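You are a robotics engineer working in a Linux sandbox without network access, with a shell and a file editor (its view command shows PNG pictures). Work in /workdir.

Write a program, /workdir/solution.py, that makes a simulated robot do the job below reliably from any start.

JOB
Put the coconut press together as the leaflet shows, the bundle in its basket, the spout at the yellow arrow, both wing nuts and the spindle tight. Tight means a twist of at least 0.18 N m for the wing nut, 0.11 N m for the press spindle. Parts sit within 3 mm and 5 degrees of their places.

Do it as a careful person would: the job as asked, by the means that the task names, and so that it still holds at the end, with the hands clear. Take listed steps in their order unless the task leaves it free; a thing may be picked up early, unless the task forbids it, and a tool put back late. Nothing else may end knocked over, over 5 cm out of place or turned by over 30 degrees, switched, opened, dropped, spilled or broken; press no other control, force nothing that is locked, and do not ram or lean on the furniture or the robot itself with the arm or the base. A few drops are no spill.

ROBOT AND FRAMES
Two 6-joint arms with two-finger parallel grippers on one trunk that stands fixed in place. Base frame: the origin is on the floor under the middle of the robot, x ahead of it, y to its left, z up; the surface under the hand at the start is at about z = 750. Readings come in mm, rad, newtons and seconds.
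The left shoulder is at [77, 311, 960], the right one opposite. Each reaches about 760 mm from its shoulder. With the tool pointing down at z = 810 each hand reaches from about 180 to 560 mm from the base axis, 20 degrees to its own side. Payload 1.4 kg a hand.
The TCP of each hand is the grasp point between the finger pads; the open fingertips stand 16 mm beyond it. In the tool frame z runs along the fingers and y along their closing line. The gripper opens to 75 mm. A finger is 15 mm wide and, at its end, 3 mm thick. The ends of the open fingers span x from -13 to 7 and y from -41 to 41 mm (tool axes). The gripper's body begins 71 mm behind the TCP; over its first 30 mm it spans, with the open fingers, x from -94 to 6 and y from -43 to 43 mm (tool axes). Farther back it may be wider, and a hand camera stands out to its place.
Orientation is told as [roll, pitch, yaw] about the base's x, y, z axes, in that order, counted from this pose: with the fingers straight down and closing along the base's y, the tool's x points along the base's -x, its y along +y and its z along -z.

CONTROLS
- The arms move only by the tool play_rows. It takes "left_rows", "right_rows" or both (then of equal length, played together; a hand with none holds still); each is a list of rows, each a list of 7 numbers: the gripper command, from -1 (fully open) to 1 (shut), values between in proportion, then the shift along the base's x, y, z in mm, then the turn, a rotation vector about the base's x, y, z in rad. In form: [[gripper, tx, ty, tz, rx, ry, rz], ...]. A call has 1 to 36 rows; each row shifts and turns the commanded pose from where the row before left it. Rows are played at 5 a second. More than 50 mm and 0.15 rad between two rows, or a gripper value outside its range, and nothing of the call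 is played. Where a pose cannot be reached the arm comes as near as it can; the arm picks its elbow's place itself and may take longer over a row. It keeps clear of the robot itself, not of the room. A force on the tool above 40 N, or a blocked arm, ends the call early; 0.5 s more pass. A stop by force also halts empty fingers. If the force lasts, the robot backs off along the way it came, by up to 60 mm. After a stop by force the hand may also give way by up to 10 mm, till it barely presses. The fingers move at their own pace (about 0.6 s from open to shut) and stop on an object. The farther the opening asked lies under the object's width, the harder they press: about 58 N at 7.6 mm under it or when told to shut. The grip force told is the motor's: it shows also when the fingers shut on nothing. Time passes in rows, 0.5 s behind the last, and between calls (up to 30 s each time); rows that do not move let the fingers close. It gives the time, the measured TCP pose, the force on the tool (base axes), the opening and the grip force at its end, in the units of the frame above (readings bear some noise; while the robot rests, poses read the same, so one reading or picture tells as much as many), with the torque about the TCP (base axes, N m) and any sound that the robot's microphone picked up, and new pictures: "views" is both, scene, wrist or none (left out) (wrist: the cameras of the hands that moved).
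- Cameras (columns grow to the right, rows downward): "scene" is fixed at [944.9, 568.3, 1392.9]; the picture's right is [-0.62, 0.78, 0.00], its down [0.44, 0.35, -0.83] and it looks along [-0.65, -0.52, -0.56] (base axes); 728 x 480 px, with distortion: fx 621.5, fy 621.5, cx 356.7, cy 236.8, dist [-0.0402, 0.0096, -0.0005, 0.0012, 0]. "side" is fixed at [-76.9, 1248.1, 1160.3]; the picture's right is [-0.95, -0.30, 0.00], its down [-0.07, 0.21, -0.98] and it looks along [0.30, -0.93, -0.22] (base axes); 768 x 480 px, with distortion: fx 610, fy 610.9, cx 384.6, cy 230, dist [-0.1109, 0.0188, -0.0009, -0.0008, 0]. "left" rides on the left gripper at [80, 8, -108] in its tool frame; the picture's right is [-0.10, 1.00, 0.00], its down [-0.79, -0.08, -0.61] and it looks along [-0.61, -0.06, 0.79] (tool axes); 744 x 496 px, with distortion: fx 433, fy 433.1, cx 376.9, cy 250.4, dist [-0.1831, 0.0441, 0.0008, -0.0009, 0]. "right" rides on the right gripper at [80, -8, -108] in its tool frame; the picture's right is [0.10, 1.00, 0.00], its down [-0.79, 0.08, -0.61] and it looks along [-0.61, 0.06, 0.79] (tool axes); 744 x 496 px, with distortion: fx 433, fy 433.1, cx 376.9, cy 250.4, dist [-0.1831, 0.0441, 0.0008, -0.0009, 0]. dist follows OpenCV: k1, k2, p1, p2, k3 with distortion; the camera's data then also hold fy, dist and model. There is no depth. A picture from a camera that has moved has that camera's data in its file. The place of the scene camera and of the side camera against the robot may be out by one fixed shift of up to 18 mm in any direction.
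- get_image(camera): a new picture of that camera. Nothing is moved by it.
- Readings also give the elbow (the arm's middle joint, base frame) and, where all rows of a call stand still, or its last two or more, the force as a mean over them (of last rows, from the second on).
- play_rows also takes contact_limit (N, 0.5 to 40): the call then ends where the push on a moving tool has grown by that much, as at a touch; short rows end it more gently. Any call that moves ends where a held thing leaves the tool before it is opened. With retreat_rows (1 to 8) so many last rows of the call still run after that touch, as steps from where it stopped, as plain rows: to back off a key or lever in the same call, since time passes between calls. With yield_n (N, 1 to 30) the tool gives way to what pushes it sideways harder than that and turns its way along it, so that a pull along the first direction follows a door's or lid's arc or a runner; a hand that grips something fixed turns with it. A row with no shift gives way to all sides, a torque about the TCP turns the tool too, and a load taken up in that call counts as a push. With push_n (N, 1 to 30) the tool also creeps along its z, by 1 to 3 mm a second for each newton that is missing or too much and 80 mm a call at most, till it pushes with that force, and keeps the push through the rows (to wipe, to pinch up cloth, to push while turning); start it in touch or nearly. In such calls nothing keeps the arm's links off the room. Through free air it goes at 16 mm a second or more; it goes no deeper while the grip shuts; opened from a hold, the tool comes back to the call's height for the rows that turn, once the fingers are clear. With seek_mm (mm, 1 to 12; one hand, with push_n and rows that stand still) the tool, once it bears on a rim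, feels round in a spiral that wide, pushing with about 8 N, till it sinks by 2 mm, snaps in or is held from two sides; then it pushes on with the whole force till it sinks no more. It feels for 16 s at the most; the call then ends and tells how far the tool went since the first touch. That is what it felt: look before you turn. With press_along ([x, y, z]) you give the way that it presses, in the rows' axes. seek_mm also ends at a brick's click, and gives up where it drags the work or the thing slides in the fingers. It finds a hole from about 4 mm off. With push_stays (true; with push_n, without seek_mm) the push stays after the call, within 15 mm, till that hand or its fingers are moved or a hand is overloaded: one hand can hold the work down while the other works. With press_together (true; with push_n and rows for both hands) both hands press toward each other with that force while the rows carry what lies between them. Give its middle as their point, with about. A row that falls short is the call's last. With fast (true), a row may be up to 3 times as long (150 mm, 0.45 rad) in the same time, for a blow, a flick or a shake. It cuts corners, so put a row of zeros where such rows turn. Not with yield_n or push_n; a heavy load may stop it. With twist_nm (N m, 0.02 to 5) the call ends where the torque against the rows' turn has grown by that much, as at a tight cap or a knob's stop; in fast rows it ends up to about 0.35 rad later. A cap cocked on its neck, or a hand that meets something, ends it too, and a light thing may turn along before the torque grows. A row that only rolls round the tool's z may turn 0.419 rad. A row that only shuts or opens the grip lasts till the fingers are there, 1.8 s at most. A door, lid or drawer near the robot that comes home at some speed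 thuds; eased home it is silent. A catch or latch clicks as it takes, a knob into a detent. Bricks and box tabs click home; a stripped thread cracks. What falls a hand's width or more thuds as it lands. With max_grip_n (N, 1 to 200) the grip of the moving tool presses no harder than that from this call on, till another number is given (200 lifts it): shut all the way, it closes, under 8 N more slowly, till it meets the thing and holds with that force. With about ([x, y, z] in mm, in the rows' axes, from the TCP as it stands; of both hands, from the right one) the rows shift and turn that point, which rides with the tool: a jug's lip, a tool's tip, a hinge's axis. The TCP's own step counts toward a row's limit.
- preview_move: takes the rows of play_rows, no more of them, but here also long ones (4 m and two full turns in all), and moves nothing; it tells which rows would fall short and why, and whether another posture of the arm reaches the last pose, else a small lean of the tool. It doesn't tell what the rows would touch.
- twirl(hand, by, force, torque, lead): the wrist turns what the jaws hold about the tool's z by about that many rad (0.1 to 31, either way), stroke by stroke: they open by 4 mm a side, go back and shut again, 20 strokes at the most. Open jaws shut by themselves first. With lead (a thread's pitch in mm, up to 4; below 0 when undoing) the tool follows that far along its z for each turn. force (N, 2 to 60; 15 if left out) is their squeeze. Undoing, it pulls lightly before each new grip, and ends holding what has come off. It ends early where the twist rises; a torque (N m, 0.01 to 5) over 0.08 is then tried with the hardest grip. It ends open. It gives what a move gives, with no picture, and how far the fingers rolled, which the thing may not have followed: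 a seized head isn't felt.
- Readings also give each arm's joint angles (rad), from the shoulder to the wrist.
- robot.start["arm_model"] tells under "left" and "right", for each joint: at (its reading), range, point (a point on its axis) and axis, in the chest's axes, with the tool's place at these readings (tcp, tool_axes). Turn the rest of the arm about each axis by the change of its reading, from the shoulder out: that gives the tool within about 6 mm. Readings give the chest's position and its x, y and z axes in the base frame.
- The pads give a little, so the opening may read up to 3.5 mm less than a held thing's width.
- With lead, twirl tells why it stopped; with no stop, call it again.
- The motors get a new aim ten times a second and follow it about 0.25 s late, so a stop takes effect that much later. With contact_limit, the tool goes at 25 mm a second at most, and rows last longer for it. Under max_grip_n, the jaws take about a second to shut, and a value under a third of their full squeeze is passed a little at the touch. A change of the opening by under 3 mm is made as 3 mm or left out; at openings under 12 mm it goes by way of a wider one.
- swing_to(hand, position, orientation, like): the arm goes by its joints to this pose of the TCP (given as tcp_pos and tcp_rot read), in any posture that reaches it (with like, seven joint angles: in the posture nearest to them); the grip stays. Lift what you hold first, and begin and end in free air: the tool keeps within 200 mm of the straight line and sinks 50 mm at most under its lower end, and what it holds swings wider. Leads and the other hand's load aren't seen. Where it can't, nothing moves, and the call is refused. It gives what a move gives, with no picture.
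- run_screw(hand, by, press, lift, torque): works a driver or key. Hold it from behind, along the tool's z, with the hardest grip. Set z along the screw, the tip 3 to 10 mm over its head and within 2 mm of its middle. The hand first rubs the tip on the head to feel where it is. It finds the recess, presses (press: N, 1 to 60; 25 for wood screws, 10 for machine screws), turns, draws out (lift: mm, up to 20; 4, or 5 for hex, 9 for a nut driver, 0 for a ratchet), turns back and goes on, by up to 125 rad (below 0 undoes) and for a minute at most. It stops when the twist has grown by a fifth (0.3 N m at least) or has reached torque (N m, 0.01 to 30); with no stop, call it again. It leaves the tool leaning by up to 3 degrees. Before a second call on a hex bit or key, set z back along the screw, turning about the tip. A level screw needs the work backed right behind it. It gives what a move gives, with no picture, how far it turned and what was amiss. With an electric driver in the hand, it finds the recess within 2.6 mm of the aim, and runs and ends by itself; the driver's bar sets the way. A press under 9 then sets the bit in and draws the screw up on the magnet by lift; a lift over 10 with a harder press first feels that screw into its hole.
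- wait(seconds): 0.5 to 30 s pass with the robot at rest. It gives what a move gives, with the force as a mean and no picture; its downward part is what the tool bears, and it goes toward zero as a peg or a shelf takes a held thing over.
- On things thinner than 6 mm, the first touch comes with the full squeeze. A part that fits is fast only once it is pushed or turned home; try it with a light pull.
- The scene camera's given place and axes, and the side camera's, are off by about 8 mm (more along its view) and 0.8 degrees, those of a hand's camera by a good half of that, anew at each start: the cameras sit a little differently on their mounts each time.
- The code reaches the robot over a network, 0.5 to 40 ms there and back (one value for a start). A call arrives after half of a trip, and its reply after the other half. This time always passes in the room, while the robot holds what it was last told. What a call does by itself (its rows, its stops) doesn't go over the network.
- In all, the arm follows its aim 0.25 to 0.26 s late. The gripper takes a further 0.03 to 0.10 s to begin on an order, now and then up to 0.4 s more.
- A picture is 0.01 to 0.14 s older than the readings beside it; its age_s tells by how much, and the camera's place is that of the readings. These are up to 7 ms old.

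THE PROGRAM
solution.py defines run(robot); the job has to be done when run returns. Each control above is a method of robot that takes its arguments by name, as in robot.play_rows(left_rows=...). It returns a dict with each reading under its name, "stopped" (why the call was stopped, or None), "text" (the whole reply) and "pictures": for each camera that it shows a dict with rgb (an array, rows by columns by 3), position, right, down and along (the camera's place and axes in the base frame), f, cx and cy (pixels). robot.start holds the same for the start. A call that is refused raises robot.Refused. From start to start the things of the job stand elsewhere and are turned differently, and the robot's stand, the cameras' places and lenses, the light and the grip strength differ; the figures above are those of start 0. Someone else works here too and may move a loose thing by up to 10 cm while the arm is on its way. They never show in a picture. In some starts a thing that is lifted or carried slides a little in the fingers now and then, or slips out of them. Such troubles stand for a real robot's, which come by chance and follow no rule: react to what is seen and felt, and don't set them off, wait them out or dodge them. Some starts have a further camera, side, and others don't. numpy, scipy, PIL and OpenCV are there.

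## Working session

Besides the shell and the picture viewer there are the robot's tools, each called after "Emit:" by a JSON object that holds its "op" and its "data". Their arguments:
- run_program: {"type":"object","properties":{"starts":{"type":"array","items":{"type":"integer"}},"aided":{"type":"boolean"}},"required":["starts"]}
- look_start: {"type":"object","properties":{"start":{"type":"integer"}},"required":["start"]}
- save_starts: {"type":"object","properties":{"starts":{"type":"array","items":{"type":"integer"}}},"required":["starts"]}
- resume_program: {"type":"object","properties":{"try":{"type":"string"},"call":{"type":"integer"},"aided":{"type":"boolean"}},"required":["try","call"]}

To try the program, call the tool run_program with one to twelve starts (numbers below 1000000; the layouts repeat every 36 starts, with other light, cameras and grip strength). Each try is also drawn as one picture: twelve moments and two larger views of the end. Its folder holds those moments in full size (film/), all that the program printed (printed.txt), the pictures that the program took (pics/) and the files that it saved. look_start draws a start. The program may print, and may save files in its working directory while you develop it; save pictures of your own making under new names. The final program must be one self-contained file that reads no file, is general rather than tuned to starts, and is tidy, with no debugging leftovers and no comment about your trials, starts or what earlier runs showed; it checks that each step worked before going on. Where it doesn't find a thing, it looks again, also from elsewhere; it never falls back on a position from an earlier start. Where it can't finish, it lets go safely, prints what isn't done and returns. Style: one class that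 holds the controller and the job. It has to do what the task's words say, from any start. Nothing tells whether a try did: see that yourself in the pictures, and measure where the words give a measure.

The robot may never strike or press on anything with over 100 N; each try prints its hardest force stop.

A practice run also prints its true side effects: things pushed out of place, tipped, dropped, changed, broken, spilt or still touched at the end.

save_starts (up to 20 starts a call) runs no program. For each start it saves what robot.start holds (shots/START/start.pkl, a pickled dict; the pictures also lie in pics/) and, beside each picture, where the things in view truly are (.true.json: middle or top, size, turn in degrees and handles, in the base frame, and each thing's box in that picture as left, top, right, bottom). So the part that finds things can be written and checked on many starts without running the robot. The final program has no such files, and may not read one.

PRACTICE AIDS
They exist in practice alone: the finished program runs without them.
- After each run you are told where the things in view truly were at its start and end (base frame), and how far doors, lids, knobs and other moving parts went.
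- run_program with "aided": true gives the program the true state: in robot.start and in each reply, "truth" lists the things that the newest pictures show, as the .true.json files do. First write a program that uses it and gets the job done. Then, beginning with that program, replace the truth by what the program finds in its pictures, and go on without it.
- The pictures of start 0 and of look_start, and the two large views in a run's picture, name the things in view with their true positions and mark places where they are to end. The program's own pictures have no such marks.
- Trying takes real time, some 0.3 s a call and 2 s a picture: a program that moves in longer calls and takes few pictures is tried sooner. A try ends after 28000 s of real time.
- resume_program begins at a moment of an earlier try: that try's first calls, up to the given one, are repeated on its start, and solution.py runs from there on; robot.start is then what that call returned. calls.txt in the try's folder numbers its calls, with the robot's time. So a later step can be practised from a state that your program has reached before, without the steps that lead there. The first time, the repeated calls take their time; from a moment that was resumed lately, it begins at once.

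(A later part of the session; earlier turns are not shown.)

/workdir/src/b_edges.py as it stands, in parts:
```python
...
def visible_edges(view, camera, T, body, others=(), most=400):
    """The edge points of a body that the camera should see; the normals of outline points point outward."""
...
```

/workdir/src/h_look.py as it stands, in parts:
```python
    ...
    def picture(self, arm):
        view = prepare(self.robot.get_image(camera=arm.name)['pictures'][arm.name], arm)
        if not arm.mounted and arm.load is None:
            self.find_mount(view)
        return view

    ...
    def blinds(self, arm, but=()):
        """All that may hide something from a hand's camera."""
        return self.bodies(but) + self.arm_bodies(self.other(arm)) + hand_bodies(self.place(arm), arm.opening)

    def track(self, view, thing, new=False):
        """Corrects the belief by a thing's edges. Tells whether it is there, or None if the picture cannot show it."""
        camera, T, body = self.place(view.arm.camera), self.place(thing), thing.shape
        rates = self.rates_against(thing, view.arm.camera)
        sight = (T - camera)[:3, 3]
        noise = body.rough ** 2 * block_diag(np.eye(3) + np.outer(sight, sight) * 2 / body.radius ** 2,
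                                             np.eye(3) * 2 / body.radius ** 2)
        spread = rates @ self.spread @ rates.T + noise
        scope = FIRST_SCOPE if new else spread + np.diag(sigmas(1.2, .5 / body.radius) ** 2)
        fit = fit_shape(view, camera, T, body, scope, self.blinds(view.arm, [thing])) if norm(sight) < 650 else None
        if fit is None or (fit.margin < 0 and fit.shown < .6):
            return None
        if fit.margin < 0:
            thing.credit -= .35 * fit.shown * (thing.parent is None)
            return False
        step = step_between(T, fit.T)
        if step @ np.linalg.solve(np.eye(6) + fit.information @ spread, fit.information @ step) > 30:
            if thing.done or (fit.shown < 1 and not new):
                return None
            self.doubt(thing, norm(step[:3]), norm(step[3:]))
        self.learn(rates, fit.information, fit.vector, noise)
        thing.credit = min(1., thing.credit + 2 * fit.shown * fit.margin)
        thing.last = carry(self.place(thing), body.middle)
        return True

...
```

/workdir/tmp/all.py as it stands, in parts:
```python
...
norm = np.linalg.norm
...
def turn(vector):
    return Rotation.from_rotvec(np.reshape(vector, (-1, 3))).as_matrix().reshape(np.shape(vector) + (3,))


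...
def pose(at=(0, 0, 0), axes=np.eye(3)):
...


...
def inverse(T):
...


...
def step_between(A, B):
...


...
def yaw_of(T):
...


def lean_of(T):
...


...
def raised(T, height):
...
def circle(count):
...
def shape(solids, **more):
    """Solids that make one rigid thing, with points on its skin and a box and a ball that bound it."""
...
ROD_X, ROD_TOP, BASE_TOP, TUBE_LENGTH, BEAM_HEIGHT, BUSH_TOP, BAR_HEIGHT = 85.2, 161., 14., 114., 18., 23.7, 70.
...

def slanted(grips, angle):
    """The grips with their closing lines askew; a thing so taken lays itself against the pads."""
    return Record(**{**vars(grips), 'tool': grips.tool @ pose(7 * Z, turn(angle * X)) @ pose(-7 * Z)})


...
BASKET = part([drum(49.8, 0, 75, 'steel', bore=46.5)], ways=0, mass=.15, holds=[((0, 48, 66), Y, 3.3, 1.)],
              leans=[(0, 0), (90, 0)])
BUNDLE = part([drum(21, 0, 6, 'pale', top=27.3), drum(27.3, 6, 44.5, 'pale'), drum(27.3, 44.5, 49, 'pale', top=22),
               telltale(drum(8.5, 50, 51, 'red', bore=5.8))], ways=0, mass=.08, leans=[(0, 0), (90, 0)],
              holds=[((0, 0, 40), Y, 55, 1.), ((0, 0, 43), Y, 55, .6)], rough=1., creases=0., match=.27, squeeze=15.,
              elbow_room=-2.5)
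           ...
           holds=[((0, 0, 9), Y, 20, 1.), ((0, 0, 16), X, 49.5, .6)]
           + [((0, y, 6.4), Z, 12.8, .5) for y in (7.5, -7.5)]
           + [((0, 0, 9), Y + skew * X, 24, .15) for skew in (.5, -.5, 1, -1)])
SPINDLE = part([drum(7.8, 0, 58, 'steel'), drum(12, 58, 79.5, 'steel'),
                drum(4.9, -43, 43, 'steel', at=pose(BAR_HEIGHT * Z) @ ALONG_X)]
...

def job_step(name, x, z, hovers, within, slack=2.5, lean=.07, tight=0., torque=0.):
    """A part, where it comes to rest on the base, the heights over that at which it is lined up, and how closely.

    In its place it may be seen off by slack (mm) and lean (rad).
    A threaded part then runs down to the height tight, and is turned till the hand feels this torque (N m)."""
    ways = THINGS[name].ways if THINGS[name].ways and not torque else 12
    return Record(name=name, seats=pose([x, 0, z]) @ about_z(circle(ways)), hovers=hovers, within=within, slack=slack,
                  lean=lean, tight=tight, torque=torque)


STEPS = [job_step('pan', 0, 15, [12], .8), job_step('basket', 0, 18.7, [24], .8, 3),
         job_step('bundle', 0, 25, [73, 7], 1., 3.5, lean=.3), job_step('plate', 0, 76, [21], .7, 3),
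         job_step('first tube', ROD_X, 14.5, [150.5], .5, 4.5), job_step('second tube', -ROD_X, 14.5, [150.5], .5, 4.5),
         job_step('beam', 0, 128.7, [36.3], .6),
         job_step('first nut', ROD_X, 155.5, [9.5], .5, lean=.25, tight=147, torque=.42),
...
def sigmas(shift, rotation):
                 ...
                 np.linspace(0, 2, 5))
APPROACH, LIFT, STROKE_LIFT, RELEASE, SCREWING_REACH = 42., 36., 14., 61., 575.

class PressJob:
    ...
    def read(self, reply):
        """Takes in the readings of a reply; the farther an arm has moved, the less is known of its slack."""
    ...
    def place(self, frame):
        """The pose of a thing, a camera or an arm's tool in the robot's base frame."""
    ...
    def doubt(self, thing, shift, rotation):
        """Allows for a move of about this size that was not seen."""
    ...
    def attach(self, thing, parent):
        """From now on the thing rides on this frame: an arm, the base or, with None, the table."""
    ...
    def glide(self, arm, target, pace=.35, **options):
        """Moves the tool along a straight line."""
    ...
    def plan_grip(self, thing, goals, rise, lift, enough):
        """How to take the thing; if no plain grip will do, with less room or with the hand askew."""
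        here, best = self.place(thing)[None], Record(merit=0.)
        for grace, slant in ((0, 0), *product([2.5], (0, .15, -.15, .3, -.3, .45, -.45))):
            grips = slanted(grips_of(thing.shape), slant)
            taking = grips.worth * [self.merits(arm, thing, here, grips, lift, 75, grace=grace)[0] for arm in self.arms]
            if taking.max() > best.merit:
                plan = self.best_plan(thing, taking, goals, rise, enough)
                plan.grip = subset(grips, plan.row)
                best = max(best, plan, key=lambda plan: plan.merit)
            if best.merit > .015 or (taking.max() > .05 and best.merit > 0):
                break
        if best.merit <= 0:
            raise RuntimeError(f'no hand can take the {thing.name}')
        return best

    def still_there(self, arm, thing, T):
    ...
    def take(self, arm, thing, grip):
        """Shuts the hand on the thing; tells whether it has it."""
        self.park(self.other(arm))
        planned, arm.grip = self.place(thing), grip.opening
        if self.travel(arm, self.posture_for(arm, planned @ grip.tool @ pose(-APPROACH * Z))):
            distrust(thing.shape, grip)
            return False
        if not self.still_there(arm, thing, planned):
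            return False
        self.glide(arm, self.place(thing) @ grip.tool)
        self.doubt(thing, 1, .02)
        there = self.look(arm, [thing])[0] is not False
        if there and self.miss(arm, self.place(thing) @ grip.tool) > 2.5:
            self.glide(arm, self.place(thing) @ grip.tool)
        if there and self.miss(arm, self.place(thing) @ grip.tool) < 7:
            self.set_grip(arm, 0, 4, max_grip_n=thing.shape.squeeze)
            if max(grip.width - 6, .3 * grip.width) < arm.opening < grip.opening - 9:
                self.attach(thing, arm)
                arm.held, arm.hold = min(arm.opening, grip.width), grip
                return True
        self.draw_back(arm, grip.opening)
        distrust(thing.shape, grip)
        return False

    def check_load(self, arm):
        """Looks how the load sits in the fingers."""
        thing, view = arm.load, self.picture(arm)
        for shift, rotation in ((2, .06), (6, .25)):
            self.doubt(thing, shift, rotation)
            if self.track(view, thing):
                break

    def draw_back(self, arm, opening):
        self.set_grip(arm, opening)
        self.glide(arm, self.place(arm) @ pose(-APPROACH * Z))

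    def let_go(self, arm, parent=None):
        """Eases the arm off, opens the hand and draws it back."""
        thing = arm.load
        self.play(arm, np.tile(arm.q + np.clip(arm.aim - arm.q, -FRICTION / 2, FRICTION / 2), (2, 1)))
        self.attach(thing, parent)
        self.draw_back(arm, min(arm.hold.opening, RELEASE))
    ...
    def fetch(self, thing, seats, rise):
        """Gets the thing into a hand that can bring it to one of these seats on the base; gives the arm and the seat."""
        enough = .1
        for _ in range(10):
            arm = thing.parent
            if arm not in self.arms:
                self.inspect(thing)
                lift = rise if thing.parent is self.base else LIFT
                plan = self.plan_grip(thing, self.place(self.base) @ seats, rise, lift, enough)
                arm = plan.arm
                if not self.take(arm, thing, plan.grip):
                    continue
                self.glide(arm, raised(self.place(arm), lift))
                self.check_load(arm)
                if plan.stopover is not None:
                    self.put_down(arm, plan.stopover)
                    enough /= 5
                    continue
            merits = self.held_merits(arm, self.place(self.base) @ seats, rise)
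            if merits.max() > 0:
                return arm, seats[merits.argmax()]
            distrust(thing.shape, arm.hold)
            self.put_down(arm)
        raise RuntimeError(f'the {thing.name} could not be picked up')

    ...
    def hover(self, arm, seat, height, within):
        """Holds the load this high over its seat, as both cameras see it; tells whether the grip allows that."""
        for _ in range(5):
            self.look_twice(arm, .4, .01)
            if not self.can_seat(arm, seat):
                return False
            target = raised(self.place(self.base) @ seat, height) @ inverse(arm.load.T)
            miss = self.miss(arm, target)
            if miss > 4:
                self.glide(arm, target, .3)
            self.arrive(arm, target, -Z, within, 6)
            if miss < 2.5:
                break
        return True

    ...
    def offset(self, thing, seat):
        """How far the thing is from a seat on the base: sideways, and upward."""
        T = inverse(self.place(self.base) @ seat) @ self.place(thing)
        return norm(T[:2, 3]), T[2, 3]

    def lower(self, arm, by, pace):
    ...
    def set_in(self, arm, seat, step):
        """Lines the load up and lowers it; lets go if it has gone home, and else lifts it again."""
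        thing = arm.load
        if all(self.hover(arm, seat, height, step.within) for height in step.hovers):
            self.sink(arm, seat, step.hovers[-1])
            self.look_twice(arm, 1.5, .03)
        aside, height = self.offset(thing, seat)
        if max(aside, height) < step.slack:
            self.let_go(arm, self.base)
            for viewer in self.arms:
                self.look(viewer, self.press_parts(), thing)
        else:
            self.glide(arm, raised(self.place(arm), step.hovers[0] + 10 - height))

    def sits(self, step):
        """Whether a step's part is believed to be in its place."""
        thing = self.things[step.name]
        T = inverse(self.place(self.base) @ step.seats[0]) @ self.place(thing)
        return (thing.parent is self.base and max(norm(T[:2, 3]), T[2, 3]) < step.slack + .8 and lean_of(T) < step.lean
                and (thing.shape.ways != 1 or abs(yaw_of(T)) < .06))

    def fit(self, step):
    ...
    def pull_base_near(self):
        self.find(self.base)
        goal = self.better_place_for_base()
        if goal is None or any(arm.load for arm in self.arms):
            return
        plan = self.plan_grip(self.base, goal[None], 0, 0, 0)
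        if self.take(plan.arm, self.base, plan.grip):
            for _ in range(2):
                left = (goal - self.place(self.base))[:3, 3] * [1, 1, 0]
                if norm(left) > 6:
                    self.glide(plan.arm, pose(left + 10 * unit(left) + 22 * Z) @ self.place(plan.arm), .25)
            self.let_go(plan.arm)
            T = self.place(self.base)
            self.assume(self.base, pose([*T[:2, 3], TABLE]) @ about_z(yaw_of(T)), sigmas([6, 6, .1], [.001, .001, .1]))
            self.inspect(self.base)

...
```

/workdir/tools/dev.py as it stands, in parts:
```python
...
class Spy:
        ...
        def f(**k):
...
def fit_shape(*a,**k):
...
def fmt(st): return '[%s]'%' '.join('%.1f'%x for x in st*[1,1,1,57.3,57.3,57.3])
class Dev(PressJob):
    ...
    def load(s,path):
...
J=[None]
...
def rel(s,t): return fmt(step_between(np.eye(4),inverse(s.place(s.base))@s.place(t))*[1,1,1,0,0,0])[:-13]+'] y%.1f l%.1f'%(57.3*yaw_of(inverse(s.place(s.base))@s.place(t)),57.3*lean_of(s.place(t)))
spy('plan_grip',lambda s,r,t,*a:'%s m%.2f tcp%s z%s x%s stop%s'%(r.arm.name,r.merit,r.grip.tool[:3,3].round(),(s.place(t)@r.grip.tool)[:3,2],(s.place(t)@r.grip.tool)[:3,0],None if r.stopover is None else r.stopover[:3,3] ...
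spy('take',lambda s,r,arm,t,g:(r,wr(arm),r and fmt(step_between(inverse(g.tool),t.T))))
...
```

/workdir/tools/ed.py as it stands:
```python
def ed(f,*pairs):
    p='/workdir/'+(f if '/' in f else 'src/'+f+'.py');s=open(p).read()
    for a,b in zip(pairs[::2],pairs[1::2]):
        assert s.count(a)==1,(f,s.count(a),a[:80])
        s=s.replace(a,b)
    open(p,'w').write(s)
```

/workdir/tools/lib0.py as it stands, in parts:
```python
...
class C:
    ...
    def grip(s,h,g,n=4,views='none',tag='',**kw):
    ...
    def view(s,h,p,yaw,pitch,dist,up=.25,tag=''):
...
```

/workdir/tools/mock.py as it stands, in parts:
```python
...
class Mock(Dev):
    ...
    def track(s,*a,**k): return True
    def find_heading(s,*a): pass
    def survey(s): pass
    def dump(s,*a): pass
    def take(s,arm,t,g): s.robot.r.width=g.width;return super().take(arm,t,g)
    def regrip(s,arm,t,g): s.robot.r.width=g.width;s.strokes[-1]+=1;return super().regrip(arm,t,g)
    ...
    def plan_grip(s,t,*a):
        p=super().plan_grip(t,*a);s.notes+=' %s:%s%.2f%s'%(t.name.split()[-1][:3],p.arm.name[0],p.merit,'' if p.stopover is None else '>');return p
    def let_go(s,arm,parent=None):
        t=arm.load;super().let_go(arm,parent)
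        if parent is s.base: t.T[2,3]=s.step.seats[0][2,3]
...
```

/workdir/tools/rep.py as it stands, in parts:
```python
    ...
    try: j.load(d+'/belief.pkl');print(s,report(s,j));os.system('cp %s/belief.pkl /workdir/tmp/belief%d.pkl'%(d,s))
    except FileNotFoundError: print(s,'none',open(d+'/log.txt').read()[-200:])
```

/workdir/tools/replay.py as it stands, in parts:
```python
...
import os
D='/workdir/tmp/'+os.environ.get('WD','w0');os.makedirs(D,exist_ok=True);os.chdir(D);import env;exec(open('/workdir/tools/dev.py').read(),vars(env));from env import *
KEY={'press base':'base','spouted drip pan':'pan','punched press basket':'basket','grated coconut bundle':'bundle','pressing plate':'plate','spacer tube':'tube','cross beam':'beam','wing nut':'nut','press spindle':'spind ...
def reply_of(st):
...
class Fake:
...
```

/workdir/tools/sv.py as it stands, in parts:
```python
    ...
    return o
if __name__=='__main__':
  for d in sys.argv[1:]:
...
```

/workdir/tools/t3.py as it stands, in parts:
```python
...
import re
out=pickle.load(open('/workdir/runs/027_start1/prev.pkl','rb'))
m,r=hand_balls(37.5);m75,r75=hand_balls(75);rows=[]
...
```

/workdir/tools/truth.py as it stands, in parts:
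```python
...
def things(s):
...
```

```bash
cd /workdir/tools; cat > rt.py <<'EOF'
from replay import *
import re,collections
# rt.py RUN step [from to]: replays the tracking of frames, lists what differs from the log
def go(d,stride,a=29,b=9999,allp=False):
    s=int(d.split('start')[1]);j=J[0]=Dev(Fake(s));j.dump=lambda *a:0;L=collections.defaultdict(list);C=collections.Counter()
    for l in open(d+'/log.txt'):
        m=re.match(r' *(\d+) +\S+ +see (.) (.*) (True|False|None) m(\S+) w(\d+) t\S+ (\[.*?\])',l)
        if m: L[int(m[1])].append(m.groups()[2:])
    for n in [n for n in sorted(L) if a<=n<=b and os.path.exists(d+'/s%04d.pkl'%n)][::stride]:
        pic,h=j.load(d+'/s%04d.pkl'%n);j.read(reply_of(pickle.load(open(d+'/s%04d.pkl'%n,'rb'))))
        j.robot.pic=dict(pic,rgb=cv2.imdecode(pic['rgb'],1)[...,::-1]);v=j.picture(getattr(j,h));seen=set()
        for name,res,m,w,st in L[n]:
            t=j.things[name]
            if t.credit<=0 or name in seen: continue
            seen.add(name);T=j.place(t);r=j.track(v,t);f=LAST[0];C[res,str(r)]+=1
            if f and (allp or (str(r)!=res and int(w)>60)): print(s,n,h[0],name,res,m,w,st,'=>',r,'m%.2f margin%.2f'%(f.match,f.margin),fmt(step_between(T,f.T)))
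    print(s,dict(C),flush=True)
if __name__=='__main__': go('/workdir/runs/'+sys.argv[1],*map(int,sys.argv[2:]))
EOF
(WD=w0 python3 rt.py 028_start0 1 82 88 1; WD=w0 python3 rt.py 028_start2 1;WD=w0 python3 rt.py 028_start3 1) 2>&1 | cut -c1-170 | head -40 & (WD=w1 python3 rt.py 028_start4 1; WD=w1 python3 rt.py 028_start5 1 ) 2>&1 | cut -c1-170 | head -40; wait
```

```text
4 30 r spindle True 0.52 190 [-7.6 1.0 -4.1 1.4 -0.8 -2.5] => False m0.33 margin-0.03 [-6.9 7.0 6.7 -3.8 2.4 -1.6]
4 124 l pan True 0.62 96 [-0.2 0.0 -0.8 0.8 -0.3 -0.2] => None m0.63 margin0.27 [-0.7 -0.4 -1.0 0.9 -0.4 -0.7]
4 262 r basket None 0.80 62 [1.5 0.4 1.7 0.2 -0.1 -0.0] => True m0.82 margin0.46 [1.7 0.5 0.6 0.3 -0.3 -0.1]
4 298 r pan None 0.62 151 [0.3 2.6 1.9 0.0 0.2 0.0] => True m0.67 margin0.31 [0.9 -0.2 0.1 -0.0 0.2 -0.0]
4 351 r pan None 0.57 221 [0.8 -1.3 -0.2 0.1 -0.3 -0.0] => True m0.52 margin0.16 [-0.6 -0.5 1.5 0.1 -0.6 0.1]
4 674 l pan None 0.63 202 [0.2 -3.5 1.9 0.3 0.1 -0.2] => True m0.64 margin0.28 [0.1 0.6 0.2 0.2 0.1 -0.0]
4 727 l spindle True 0.58 188 [2.4 -0.2 -10.9 -7.0 -2.7 -0.3] => False m0.34 margin-0.02 [1.9 1.0 -2.3 -0.7 0.7 -0.2]
4 756 l spindle True 0.47 178 [1.0 -3.0 -1.8 -1.3 8.6 0.1] => False m0.27 margin-0.09 [2.1 -4.1 0.4 0.2 0.3 -0.4]
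4 795 l spindle True 0.63 170 [0.9 -1.4 -2.2 -0.6 0.0 0.1] => False m0.28 margin-0.08 [0.2 0.5 -1.4 0.2 0.3 7.1]
4 {('True', 'True'): 763, ('True', 'False'): 4, ('True', 'None'): 4, ('False', 'False'): 5, ('None', 'None'): 73, ('None', 'True'): 10, ('False', 'None'): 1}
5 173 r pan True 0.51 76 [0.1 0.3 0.3 -0.0 0.0 -0.0] => None m0.44 margin0.08 [1.4 -3.9 -2.6 0.2 0.0 0.0]
5 255 r pan None 0.55 66 [-0.4 2.3 1.9 -0.9 0.4 -0.0] => True m0.59 margin0.23 [1.7 0.2 -0.5 -0.4 0.6 -0.0]
5 420 r pan None 0.67 92 [1.4 0.4 2.4 0.1 0.5 -0.0] => True m0.71 margin0.35 [0.1 -0.4 0.6 0.1 0.3 -0.0]
5 423 l pan None 0.58 73 [3.0 1.0 2.9 0.5 -0.1 -0.0] => True m0.65 margin0.29 [1.9 1.1 -0.8 0.6 0.1 -0.0]
5 701 r pan None 0.64 97 [-1.7 2.1 4.1 -0.3 0.3 0.1] => True m0.69 margin0.33 [-0.2 0.1 1.0 -0.0 0.1 0.0]
5 {('True', 'True'): 627, ('True', 'None'): 3, ('False', 'True'): 1, ('False', 'False'): 2, ('None', 'None'): 46, ('None', 'True'): 4}
0 82 r base True 0.52 348 [-2.9 1.5 -1.7 0.3 0.4 0.5] => True m0.65 margin0.32 [-2.9 2.2 2.7 0.4 0.4 0.3]
0 82 r pan None 0.70 256 [-0.3 1.4 3.4 0.7 -0.4 0.4] => True m0.70 margin0.34 [-0.4 -0.2 -0.8 0.4 -0.3 0.4]
0 82 r basket True 0.68 138 [1.3 0.4 2.3 -0.1 -0.0 -0.0] => True m0.67 margin0.31 [1.5 0.2 -1.3 -0.0 0.0 -0.1]
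0 87 l base True 0.75 250 [-0.9 -1.1 0.8 -0.2 0.2 0.0] => True m0.75 margin0.42 [-0.9 -1.1 0.8 -0.2 0.2 0.0]
0 87 l pan True 0.62 208 [0.0 0.1 0.3 0.2 -0.4 -0.2] => True m0.62 margin0.26 [0.0 0.1 0.3 0.2 -0.4 -0.2]
0 87 l basket True 0.88 271 [-1.2 -0.7 -2.5 -0.0 -0.0 -0.0] => True m0.88 margin0.52 [-1.2 -0.7 -2.5 -0.0 -0.0 -0.0]
0 88 r base True 0.51 346 [0.2 0.8 -1.0 0.1 0.0 -0.0] => True m0.65 margin0.32 [0.1 1.0 3.6 0.2 0.0 -0.0]
0 88 r pan None 0.64 214 [-0.4 1.2 3.0 0.4 -0.3 0.2] => True m0.64 margin0.28 [-0.5 -1.0 0.4 0.2 -0.3 0.5]
0 88 r basket True 0.61 115 [1.8 0.4 2.3 0.1 0.1 -0.0] => True m0.61 margin0.25 [1.6 1.5 0.8 0.1 0.1 0.1]
0 {('True', 'True'): 7, ('None', 'True'): 2}
2 292 r pan None 0.63 61 [-3.3 0.8 2.9 -0.6 -0.5 0.1] => True m0.68 margin0.32 [-1.2 -0.2 -0.0 -0.5 -0.1 -0.0]
2 331 r pan None 0.44 110 [1.7 -2.9 3.4 -0.2 -1.0 0.1] => True m0.48 margin0.12 [-1.2 1.4 0.5 -0.2 0.3 0.0]
2 403 r pan None 0.54 108 [-0.3 1.6 1.5 -0.1 0.0 0.0] => True m0.57 margin0.21 [-0.1 -0.2 0.4 -0.0 0.1 0.0]
2 403 r first tube None 0.54 89 [0.6 3.6 0.4 0.1 -0.3 -0.4] => True m0.54 margin0.09 [1.4 1.2 -0.4 0.1 -0.4 -0.5]
2 {('True', 'True'): 793, ('None', 'None'): 10, ('None', 'True'): 8, ('False', 'False'): 1}
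3 550 r pan None 0.68 105 [-0.1 2.2 0.7 -0.6 0.8 0.2] => True m0.67 margin0.31 [-0.5 0.8 -1.0 -0.5 0.4 0.3]
3 814 r beam True 0.79 166 [0.1 -0.1 0.4 0.1 -0.1 -0.2] => False m0.65 margin-0.01 [0.3 -0.1 0.3 0.1 0.0 -0.2]
3 {('True', 'True'): 698, ('None', 'True'): 2, ('False', 'False'): 16, ('True', 'None'): 1, ('None', 'None'): 5, ('True', 'False'): 1}
```

```bash
cd /workdir/tools; python3 - <<'EOF'
from ed import ed
ed('d_parts','''def slanted(grips, angle):
    """The grips with their closing lines askew; a thing so taken lays itself against the pads."""
    return Record(**{**vars(grips), 'tool': grips.tool @ pose(7 * Z, turn(angle * X)) @ pose(-7 * Z)})
''','''def about_pads(vector):
    return pose(7 * Z, turn(vector)) @ pose(-7 * Z)


def slanted(grips, slant):
    """The grips with their closing lines askew; a thing so taken lays itself against the pads."""
    return Record(**{**vars(grips), 'tool': grips.tool @ about_pads(slant)}, slant=np.tile(slant, (len(grips.tool), 1)))
''','''           + [((0, y, 6.4), Z, 12.8, .5) for y in (7.5, -7.5)]
           + [((0, 0, 9), Y + skew * X, 24, .15) for skew in (.5, -.5, 1, -1)])
''','''           + [((0, y, 6.4), Z, 12.8, .5) for y in (7.5, -7.5)])
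''','''slack=2.5, lean=.07''','''slack=(2.5, 2.5), lean=.07''',
'''In its place it may be seen off by slack (mm) and lean (rad).''','''In its place it may be seen off by slack (mm sideways and upward) and lean (rad).''',
'''[24], .8, 3),''','''[24], .8, (3, 3.5)),''','''1., 3.5, lean=.3)''','''1., (5, 10), lean=.3)''','''[21], .7, 3),''','''[21], .7, (3, 4)),''',
'''[150.5], .5, 4.5), job_step('second tube', -ROD_X, 14.5, [150.5], .5, 4.5),''','''[150.5], .5, (4.5, 6)),
         job_step('second tube', -ROD_X, 14.5, [150.5], .5, (4.5, 6)),''',
'''job_step('beam', 0, 128.7, [36.3], .6),''','''job_step('beam', 0, 128.7, [36.3], .6, (3, 4)),''')
ed('f_belief','''APPROACH, LIFT,''','''SLANTS = sorted(np.array(list(product(np.arange(-3, 4) * .15, [0], np.arange(-3, 4) * .25))), key=norm)
APPROACH, LIFT,''')
ed('i_grasp','''((0, 0), *product([2.5], (0, .15, -.15, .3, -.3, .45, -.45)))''','''((0, SLANTS[0]), *product([2.5], SLANTS))''',
'''                self.attach(thing, arm)
''','''                self.attach(thing, arm)
                thing.T = about_pads(grip.slant) @ thing.T
''','''        thing, view = arm.load, self.picture(arm)
        for shift, rotation in ((2, .06), (6, .25)):
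            self.doubt(thing, shift, rotation)
            if self.track(view, thing):
                break
''','''        thing, view = arm.load, self.picture(arm)
        swivels = np.vstack([np.outer([0, -1, -.5], arm.hold.slant), self.dice.normal(size=(20, 3)) * [.2, .5, .2]])
        best, found = .05, thing.T
        for count, T in enumerate(self.place(arm) @ about_pads(swivels) @ thing.T):
            fit = fit_shape(view, self.place(arm.camera), T, thing.shape, np.diag(sigmas(3, .08) ** 2) * (1 + count % 3),
                            self.blinds(arm, [thing]))
            if fit and fit.margin * fit.shown > best + .05 * (count > 0):
                best, found = fit.margin * fit.shown, inverse(self.place(arm)) @ fit.T
            if best > .25:
                break
        step = step_between(thing.T, found)
        thing.T = found if norm(step[:3]) > 3 or norm(step[3:]) > .1 else thing.T
        self.doubt(thing, 2, .06)
        self.track(view, thing)
''','''                plan = self.plan_grip(thing, self.place(self.base) @ seats, rise, lift, enough)
''','''                plan = self.plan_grip(thing, self.place(self.base) @ seats, rise, lift, enough)
                if plan is None:
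                    self.lose(thing)
                    raise InterruptedError
''','''        if best.merit <= 0:
            raise RuntimeError(f'no hand can take the {thing.name}')
        return best
''','''        return best if best.merit > 0 else None
''','''"""How to take the thing; if no plain grip will do, with less room or with the hand askew."""''','''"""How to take the thing, or None; if no plain grip will do, with less room or with the hand askew."""''')
ed('l_job','''        if self.take(plan.arm, self.base, plan.grip):''','''        if plan and self.take(plan.arm, self.base, plan.grip):''')
ed('j_fit','''                self.glide(arm, target, .3)
''','''                self.glide(arm, raised(target, min(miss / 2, 8)), .3)
                self.glide(arm, target, .3)
''','''        aside, height = self.offset(thing, seat)
        if max(aside, height) < step.slack:
''','''        if all(self.offset(thing, seat) < step.slack):
''','''step.hovers[0] + 10 - height))''','''step.hovers[0] + 14 - self.offset(thing, seat)[1]))''',
'''        return norm(T[:2, 3]), T[2, 3]
''','''        return np.array([norm(T[:2, 3]), T[2, 3]])
''','''        T = inverse(self.place(self.base) @ step.seats[0]) @ self.place(thing)
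        return (thing.parent is self.base and max(norm(T[:2, 3]), T[2, 3]) < step.slack + .8 and lean_of(T) < step.lean
                and (thing.shape.ways != 1 or abs(yaw_of(T)) < .06))
''','''        return (thing.parent is self.base and all(self.offset(thing, step.seats[0]) - .8 < step.slack)
                and lean_of(thing.T) < step.lean
                and (thing.shape.ways != 1 or abs(yaw_of(thing.T)) < (.08 if thing.done else .04)))
''')
ed('tools/mock.py','''    def find_heading(s,*a): pass
''','''    def find_heading(s,*a): pass
    def check_load(s,arm): s.picture(arm)
    def lose(s,t): raise RuntimeError('lost '+t.name)
''',"p=super().plan_grip(t,*a);s.notes+=","p=super().plan_grip(t,*a)\n        if p is None: return p\n        s.notes+=(str(p.grip.slant) if norm(p.grip.slant) else '')+")
ed('tools/dev.py',"lambda s,r,t,*a:'%s m%.2f tcp","lambda s,r,t,*a:r and str(r.grip.slant)*bool(norm(r.grip.slant))+'%s m%.2f tcp")
EOF
cp ../runs/028_start26/cp_pan.pkl ../tmp/belief62.pkl; cp ../runs/028_start32/cp_pan.pkl ../tmp/belief68.pkl;  cp ../runs/028_start1/cp_pan.pkl ../tmp/belief37.pkl
(WD=w0 python3 mock.py 62 68 1 2>&1 | tail -8) & (WD=w1 python3 mock.py 37 26 32 2>&1 | tail -8); wait; grep "=====" ../runs/028_start32/log.txt; ./si 028_start32 'pan|basket|bundle|plate' | cut -c1-150 | head -20
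```

```text
The press is together and tight.
37 t783 cpu55 pics165  pan:r0.36 bas:l0.98 bun:l0.29 pla:l0.97 tub:r0.90 tub:r0.81 bea:r0.41[ 0.   0.  -0.5] nut:r0.18 nut:r0.72 spi:r0.52 [8, 9, 13]
The press is together and tight.
26 t842 cpu55 pics180  pan:l0.25 bas:l0.97 bun:l0.30 pla:l1.00 tub:r0.90 tub:r0.78 bea:r0.72 nut:r0.78 nut:r0.00> nut:r0.11> nut:r0.21 spi:r0.25 [9, 11, 13]
The press is together and tight.
32 t955 cpu49 pics191  bas:l0.90 pan:l0.27> pan:l0.54 bas:l0.98 bun:l0.36 pla:l0.90 tub:r0.63 tub:r0.89[-0.3   0.    0.25] bea:r0.05 nut:r0.29 nut:l0.16> nut:l0.21 spi:r0.33 [17, 9, 15]
The press is together and tight.
62 t833 cpu62 pics179  pan:l0.28 bas:l0.97 bun:l0.38 pla:l1.00 tub:r0.90 tub:r0.78 bea:r0.72 nut:r0.50[ 0.    0.   -0.25] nut:r0.00> nut:l0.14> nut:l0.29 spi:r0.23 [8, 11, 13]
The press is together and tight.
68 t949 cpu47 pics191  bas:l0.90 pan:l0.12 bas:l0.98 bun:l0.38 pla:l0.90 tub:r0.63 tub:r0.89[-0.3   0.    0.25] bea:r0.04 nut:r0.23 nut:l0.15> nut:l0.22 spi:r0.20> spi:r0.40 [17, 9, 15]
The press is together and tight.
1 t770 cpu51 pics164  pan:r0.32 bas:l0.97 bun:l0.38 pla:l0.97 tub:r0.89 tub:r0.81 bea:r0.32[ 0.   0.  -0.5] nut:r0.15 nut:r0.72 spi:r0.52 [8, 8, 13]
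  30   86.2 ===== pan
  94  188.0 ===== basket
 283  429.7 ===== bundle
 325  487.0 ===== plate
 361  539.4 ===== first tube
 401  598.9 ===== second tube
 436  651.6 ===== beam
32 ok    H(-0.7 -0.3) -0.6,-0.6,14.9/3N => -0.2 -0.1 14.8 l0.3
32 HELD  H(-1.5 0.3) -0.8,1.0,27.7/-1N 0.6,-0.0,18.4/2N 
32 HELD  H(-0.1 0.3) -0.1,0.0,29.4/-1N 0.0,-0.5,21.6/-2N 0.4,-0.2,18.3/0N 
32 HELD  H(0.3 0.2) -1.0,-0.0,28.3/-1N 0.1,-0.4,18.8/-2N 
32 HELD  H(-0.4 0.2) 0.2,-1.0,32.8/-2N 2.3,-2.4,23.8/3N 2.5,-2.3,23.7/5N J0.0,2.2,18.7/0N 0.1,2.0,18.5/-1N 
32 HELD  H(-0.5 -0.7) -1.0,1.1,26.2/-1N -0.7,1.1,18.9/3N 
32 HELD  H(-0.5 -0.1) 0.8,-1.5,32.4/-1N 2.7,-3.1,24.7/3N 2.6,-2.6,24.4/5N J-0.6,2.6,20.8/0N -0.8,2.4,18.4/2N 
32 HELD  H(-0.8 -0.1) -0.7,-1.0,30.3/-1N -1.1,-1.0,20.7/-2N -0.9,-0.7,19.0/3N 
32 ok    H(-0.8 -0.3) -0.9,-0.8,30.1/-1N -1.0,-0.7,22.0/3N -0.5,-0.8,19.7/3N => -1.0 5.7 18.9 l2.0
32 ok    H(-0.7 -0.2) H(-0.0 0.4) 0.0,0.1,24.5/2N => 1.8 -0.8 25.7 l1.9
32 ok    H(-0.2 0.1) -1.2,0.0,83.6/-0N -0.6,0.1,75.6/3N => -1.0 0.5 76.0 l0.2
```

```bash
cd /workdir/tools; awk '$1>=85 && $1<=325' ../runs/028_start32/log.txt | grep "set_in\|TRUTH\|plan_grip\|take" | cut -c1-150 | head -20;  awk '$1>=113 && $1<=119 || $1>=276 && $1<=283' ../runs/028_start32/log.txt | grep -v "miss\|board\|tube" | cut -c1-130 | head -44; grep "TRUTH" ../runs/028_start32/log.txt | tail -2; ./vw 028_start32 117 118 280 283
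```

```text
  94  188.0 set_in left pan => ('released', '[-0.2 -0.1 14.8 ] y-0.0 l0.3') cpu6.9
  94  188.0 TRUTH [489.0, -7.0, 830.0] -8.0 pan[ 0 -12 27] y0 t0
  97  196.2 plan_grip basket => left m0.96 tcp[-32. -35.  69.] z[ 0.02 -0.1  -0.99] x[ 0.04  0.99 -0.1 ] stopNone cpu1.3
 102  206.9 take left basket => (True, 'F[-0.3  1.   2.6] M[ 0.   -0.05 -0.01] o4.4', '[-1.1 0.8 -0.4 -0.3 -0.1 -0.1]') cpu0.4
 129  247.5 set_in left basket => ('HELD', '[-1.2 8.1 48.0 -] y-119.9 l0.5') cpu1.2
 149  268.6 set_in left basket => ('HELD', '[-1.5 10.0 47.6 ] y-119.9 l0.2') cpu1.6
 169  289.3 set_in left basket => ('HELD', '[-4.4 8.6 44.5 -] y-119.9 l0.8') cpu1.4
 188  314.2 set_in left basket => ('HELD', '[-2.3 8.6 48.6 -] y-119.8 l0.8') cpu1.1
 214  343.6 set_in left basket => ('HELD', '[-0.8 8.3 51.3 -] y-119.8 l0.5') cpu1.4
 238  375.8 set_in left basket => ('HELD', '[0.5 9.7 50.9 -0] y-119.9 l0.7') cpu1.1
 255  394.4 set_in left basket => ('HELD', '[-2.2 9.3 48.0 -] y-119.8 l0.5') cpu1.1
 280  421.4 set_in left basket => ('released', '[-1.0 5.7 18.9 -0] y-120.0 l2.0') cpu1.4
 283  429.7 TRUTH [489.0, -7.0, 830.0] -8.0 pan[ 0 -12 27] y-1 t0 basket[-1 0 56] y-107 t0
 285  433.7 plan_grip bundle => left m0.34 tcp[-1.  3. 50.] z[ 0.32 -0.21 -0.92] x[-0.73  0.57 -0.38] stopNone cpu1.7
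 291  447.1 take left bundle => (True, 'F[1.4 0.6 0.6] M[0.02 0.02 0.02] o54.8', '[0.2 -0.5 -0.7 -0.1 0.1 0.1]') cpu0.4
 325  487.0 set_in left bundle => ('released', '[1.8 -0.8 25.7 -] y60.4 l1.9') cpu2.3
 325  487.0 TRUTH [489.0, -7.0, 830.0] -8.0 pan[ 0 -12 27] y-1 t0 bundle[ 0 -1 50] y92 t0 basket[-1 1 56] y-107 t0
 117  231.9  see l base True m0.70 w249 t0.00 [0.2 0.1 -0.1 0.0 0.1 0.1] -> [490.8  -3.1 750. ] y-8.4 l0.1
 117  231.9  see l pan True m0.61 w240 t0.51 [0.1 0.5 0.2 -0.1 0.0 0.0] -> [490.8  -3.3 765.1] y-8.3 l0.3
 117  231.9  see l basket True m0.76 w266 t0.00 [-0.7 0.2 0.4 0.2 -0.1 -0.1] -> [488.1  -3.5 789.7] y-128.9 l0.3
 118  231.9  see r base True m0.63 w352 t0.10 [0.6 -0.1 0.2 0.1 0.0 -0.0] -> [491.1  -3.1 750. ] y-8.4 l0.1
 118  231.9  see r pan True m0.57 w253 t0.57 [0.1 0.9 -1.3 -0.1 -0.2 0.0] -> [491.   -3.4 765. ] y-8.3 l0.2
 118  231.9  see r basket True m0.68 w151 t0.00 [1.1 -1.0 0.2 -0.4 0.1 0.0] -> [489.   -3.8 789.5] y-129.6 l0.3
 279  421.4  see l base True m0.68 w260 t0.02 [-0.1 0.3 0.7 0.0 0.0 0.1] -> [490.8  -4.4 750.1] y-8.6 l0.2
 279  421.4  see l pan True m0.68 w256 t0.63 [0.1 -0.3 0.2 0.0 -0.1 -0.2] -> [490.5  -3.8 764.7] y-8.5 l0.3
 279  421.4  see l basket True m0.87 w244 t0.00 [-0.7 -1.3 -1.0 -0.0 0.0 -0.0] -> [489.4  -3.8 769.2] y-128.5 l0.1
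 280  421.4  see r base True m0.66 w362 t0.08 [0.1 -0.3 0.2 -0.0 -0.0 0.1] -> [490.9  -4.4 750.1] y-8.6 l0.2
 280  421.4  see r pan True m0.64 w218 t0.69 [-0.3 0.4 -0.1 -0.1 0.4 -0.1] -> [490.5  -3.8 764.7] y-8.5 l0.3
 280  421.4  see r basket True m0.69 w120 t0.00 [1.2 4.6 0.2 -1.4 0.2 -0.7] -> [490.7   1.5 768.9] y-128.7 l2.0
 280  421.4 set_in left basket => ('released', '[-1.0 5.7 18.9 -0] y-120.0 l2.0') cpu1.4
 281  426.4 travel r [ 301. -412. 1046.]  err [-0.2 -0.4 0.0 -0.1 0.1 -0.0] cpu0.1
 282  429.7 travel l [491.  45. 904.]  err [-2.0 1.3 -4.0 0.2 1.1 0.1] cpu0.1
 283  429.7  see l base True m0.77 w378 t0.00 [1.1 2.0 -0.6 0.1 0.2 0.4] -> [491.1  -4.  750.1] y-8.6 l0.2
 283  429.7  see l pan True m0.60 w208 t0.06 [-0.4 -0.1 0.8 0.1 0.1 -0.1] -> [490.7  -3.4 764.7] y-8.5 l0.3
 283  429.7  see l basket True m0.86 w259 t0.00 [-1.0 -3.8 0.4 3.2 -0.4 -0.1] -> [489.9  -1.8 769.3] y-128.7 l1.2
 283  429.7 TRUTH [489.0, -7.0, 830.0] -8.0 pan[ 0 -12 27] y-1 t0 basket[-1 0 56] y-107 t0
 283  429.7 ===== bundle
 436  651.6 TRUTH [489.0, -7.0, 830.0] -8.0 tube[86 0 72] y-15 t0 tube[-84 1 72] y-66 t0 pan[ 0 -12 27] y-1 t0 bundle[ 0 -1 50] y92 t0 basket[-1 1 56] y-107 t0 plate[ -1 1 101] y-31 t0
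 846 1146.8 TRUTH [489.0, -7.0, 830.0] -8.0 tube[86 0 72] y-15 t0 tube[-84 1 72] y-66 t0 pan[ 0 -14 27] y-1 t0 bundle[ 1 -3 50] y92 t0 basket[ 0 -3 57] y-106 t0 plate[ 0 -2 102] y-31 t0
```

View /workdir/tmp/a.png

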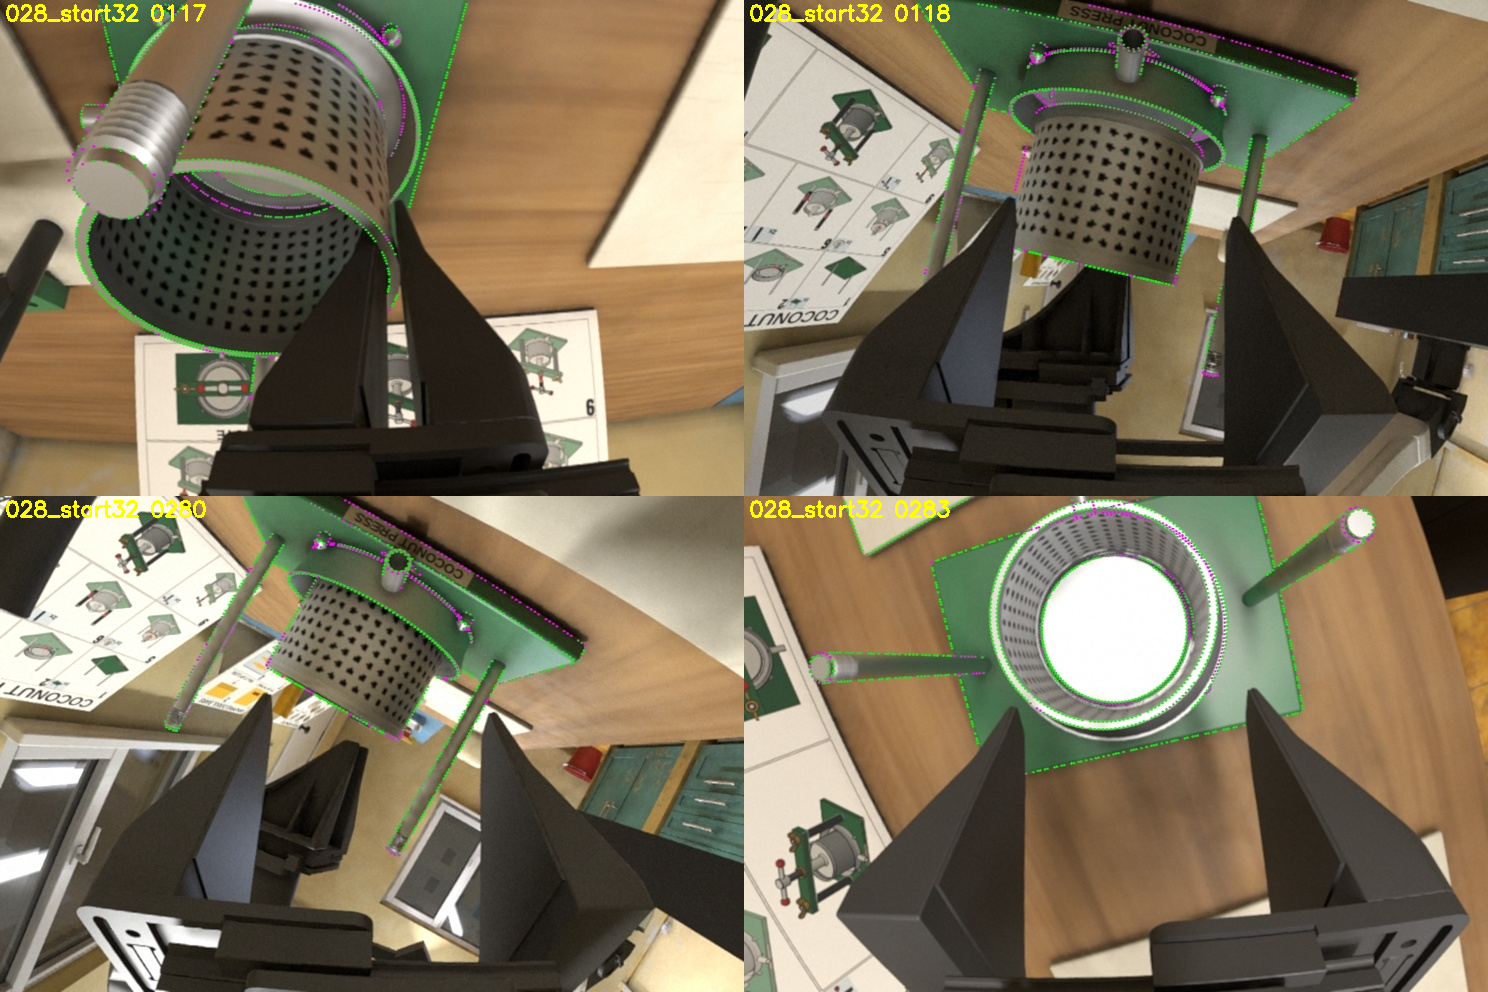

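```bash
cd /workdir/tools; python3 - <<'EOF'
from ed import ed
ed('h_look','''        fit = fit_shape(view, camera, T, body, scope, self.blinds(view.arm, [thing])) if norm(sight) < 650 else None
''','''        blinds = self.blinds(view.arm, [thing])
        fit = fit_shape(view, camera, T, body, scope, blinds) if norm(sight) < 650 else None
''','''            if thing.done or (fit.shown < 1 and not new):
                return None
            self.doubt(thing, norm(step[:3]), norm(step[3:]))
''','''            expected = fit_shape(view, camera, T, body, spread / 9, blinds)
            if expected and expected.match > .82 * fit.match:
                fit, noise = expected, 4 * noise
            elif thing.done or (fit.shown < 1 and not new):
                return None
            else:
                self.doubt(thing, norm(step[:3]), norm(step[3:]))
''')
ed('d_parts','''              leans=[(0, 0), (90, 0)])
BUNDLE''','''              leans=[(0, 0), (90, 0)], rough=.25)
BUNDLE''')
ed('tools/rt.py',"fmt(step_between(T,f.T)))","fmt(step_between(T,f.T)),fmt(step_between(T,j.place(t))))")
EOF
grep "see r basket" ../runs/028_start32/log.txt | awk '$1>110 && $1<290 && $10>2.5 {print $1}' | tr '\n' ' '; for n in $(grep "see r basket" ../runs/028_start32/log.txt | awk '$1>110 && $1<290 && $10>2.5 {print $1}' | head -9) 280; do WD=w0 python3 rt.py 028_start32 1 $n $n 1 | grep basket; done;  WD=w0 python3 rt.py 028_start0 1 97 97 1 | grep basket
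```

```text
118 128 131 139 143 148 151 159 164 168 171 179 187 193 197 204 213 216 224 237 240 247 254 257 266 275 280 32 118 r basket True 0.68 151 [1.1 -1.0 0.2 -0.4 0.1 0.0] => True m0.68 margin0.32 [1.1 -1.1 0.2 -0.4 0.1 0.0] [0.6 -0.2 -0.3 -0.1 0.0 -0.2]
32 128 r basket True 0.86 156 [0.9 5.0 -0.3 -0.4 0.1 0.1] => True m0.87 margin0.51 [1.0 5.4 -0.3 -0.4 0.1 0.0] [-0.2 0.4 0.9 -0.1 0.0 -0.3]
32 131 r basket True 0.68 110 [1.5 -1.2 -0.9 -0.1 0.2 -0.3] => True m0.69 margin0.33 [1.5 -1.2 -0.9 -0.2 0.2 -0.3] [0.9 -0.3 -1.0 -0.1 0.1 -1.0]
32 139 r basket True 0.63 110 [1.3 0.0 0.0 -0.3 0.1 -0.0] => True m0.63 margin0.27 [1.3 0.1 -0.1 -0.3 0.2 -0.1] [0.5 -0.1 -0.2 -0.1 0.1 -0.6]
32 143 r basket True 0.65 113 [1.1 -0.2 -0.0 -0.1 0.1 0.0] => True m0.65 margin0.29 [1.1 -0.2 -0.0 -0.1 0.1 0.0] [0.5 -0.1 -0.2 -0.1 0.0 0.2]
32 148 r basket True 0.84 155 [1.1 5.1 -0.0 -0.4 0.0 -0.3] => True m0.84 margin0.48 [1.1 5.5 -0.1 -0.4 0.0 -0.2] [-0.3 0.4 1.1 -0.1 -0.0 -1.1]
32 151 r basket True 0.68 112 [1.3 -1.2 0.1 -0.1 0.0 0.0] => True m0.68 margin0.32 [1.3 -1.3 0.1 -0.1 0.0 0.0] [0.8 -0.2 -0.6 -0.1 0.0 -0.0]
32 159 r basket True 0.67 112 [1.3 -0.4 0.3 -0.1 0.1 0.1] => True m0.67 margin0.31 [1.3 -0.4 0.3 -0.1 0.1 0.1] [0.5 -0.1 -0.2 -0.1 0.0 0.5]
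32 164 r basket True 0.64 111 [0.9 -0.5 0.2 -0.3 0.2 0.0] => True m0.64 margin0.28 [0.9 -0.6 0.2 -0.4 0.2 0.1] [0.4 -0.1 -0.2 -0.1 0.1 0.1]
32 280 r basket True 0.69 120 [1.2 4.6 0.2 -1.4 0.2 -0.7] => True m0.62 margin0.26 [-0.1 1.0 -0.0 -0.1 -0.2 0.0] [-0.2 0.1 0.4 -0.0 -0.0 0.0]
0 97 r basket True 0.77 142 [1.1 6.4 3.9 0.1 0.1 0.1] => True m0.61 margin-0.02 [-0.8 -1.4 1.4 -0.4 0.1 0.1] [1.7 9.7 1.4 -0.1 0.1 0.0]
```

```bash
cd /workdir/tools; cat > t3.py <<'EOF'
from replay import *
ims=[];R=[]
for d,n in (('028_start0',82),('028_start32',131),('028_start32',139),('028_start0',100),('028_start32',159)):
    d='/workdir/runs/'+d;j=J[0]=Dev(Fake(0));j.dump=lambda *a:0
    pic,h=j.load(d+'/s%04d.pkl'%n);j.read(reply_of(pickle.load(open(d+'/s%04d.pkl'%n,'rb'))))
    im=cv2.imdecode(pic['rgb'],1);j.robot.pic=dict(pic,rgb=im[...,::-1]);arm=getattr(j,h);v=j.picture(arm);t=j.things['basket']
    f=fit_shape(v,j.place(arm.camera),j.place(t),BASKET,np.diag(sigmas(2,.02)**2),j.blinds(arm,[t]));e=visible_edges(v,j.place(arm.camera),f.T,BASKET,j.blinds(arm,[t]))
    lo=e.pixels.mean(0).astype(int)-125;lo=np.maximum(lo,0);c=cv2.resize(im[lo[1]:lo[1]+250,lo[0]:lo[0]+250],None,fx=3,fy=3,interpolation=cv2.INTER_CUBIC)
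    for p in e.pixels[::2]: cv2.circle(c,tuple((((p-lo+.5)*3-.5)*16).astype(int)),12,(0,0,255),-1,cv2.LINE_AA,4)
    ims.append(c)
cv2.imwrite('/workdir/tmp/a.png',np.hstack(ims[:2]))
EOF
python3 t3.py
```

```text
(no output)
```

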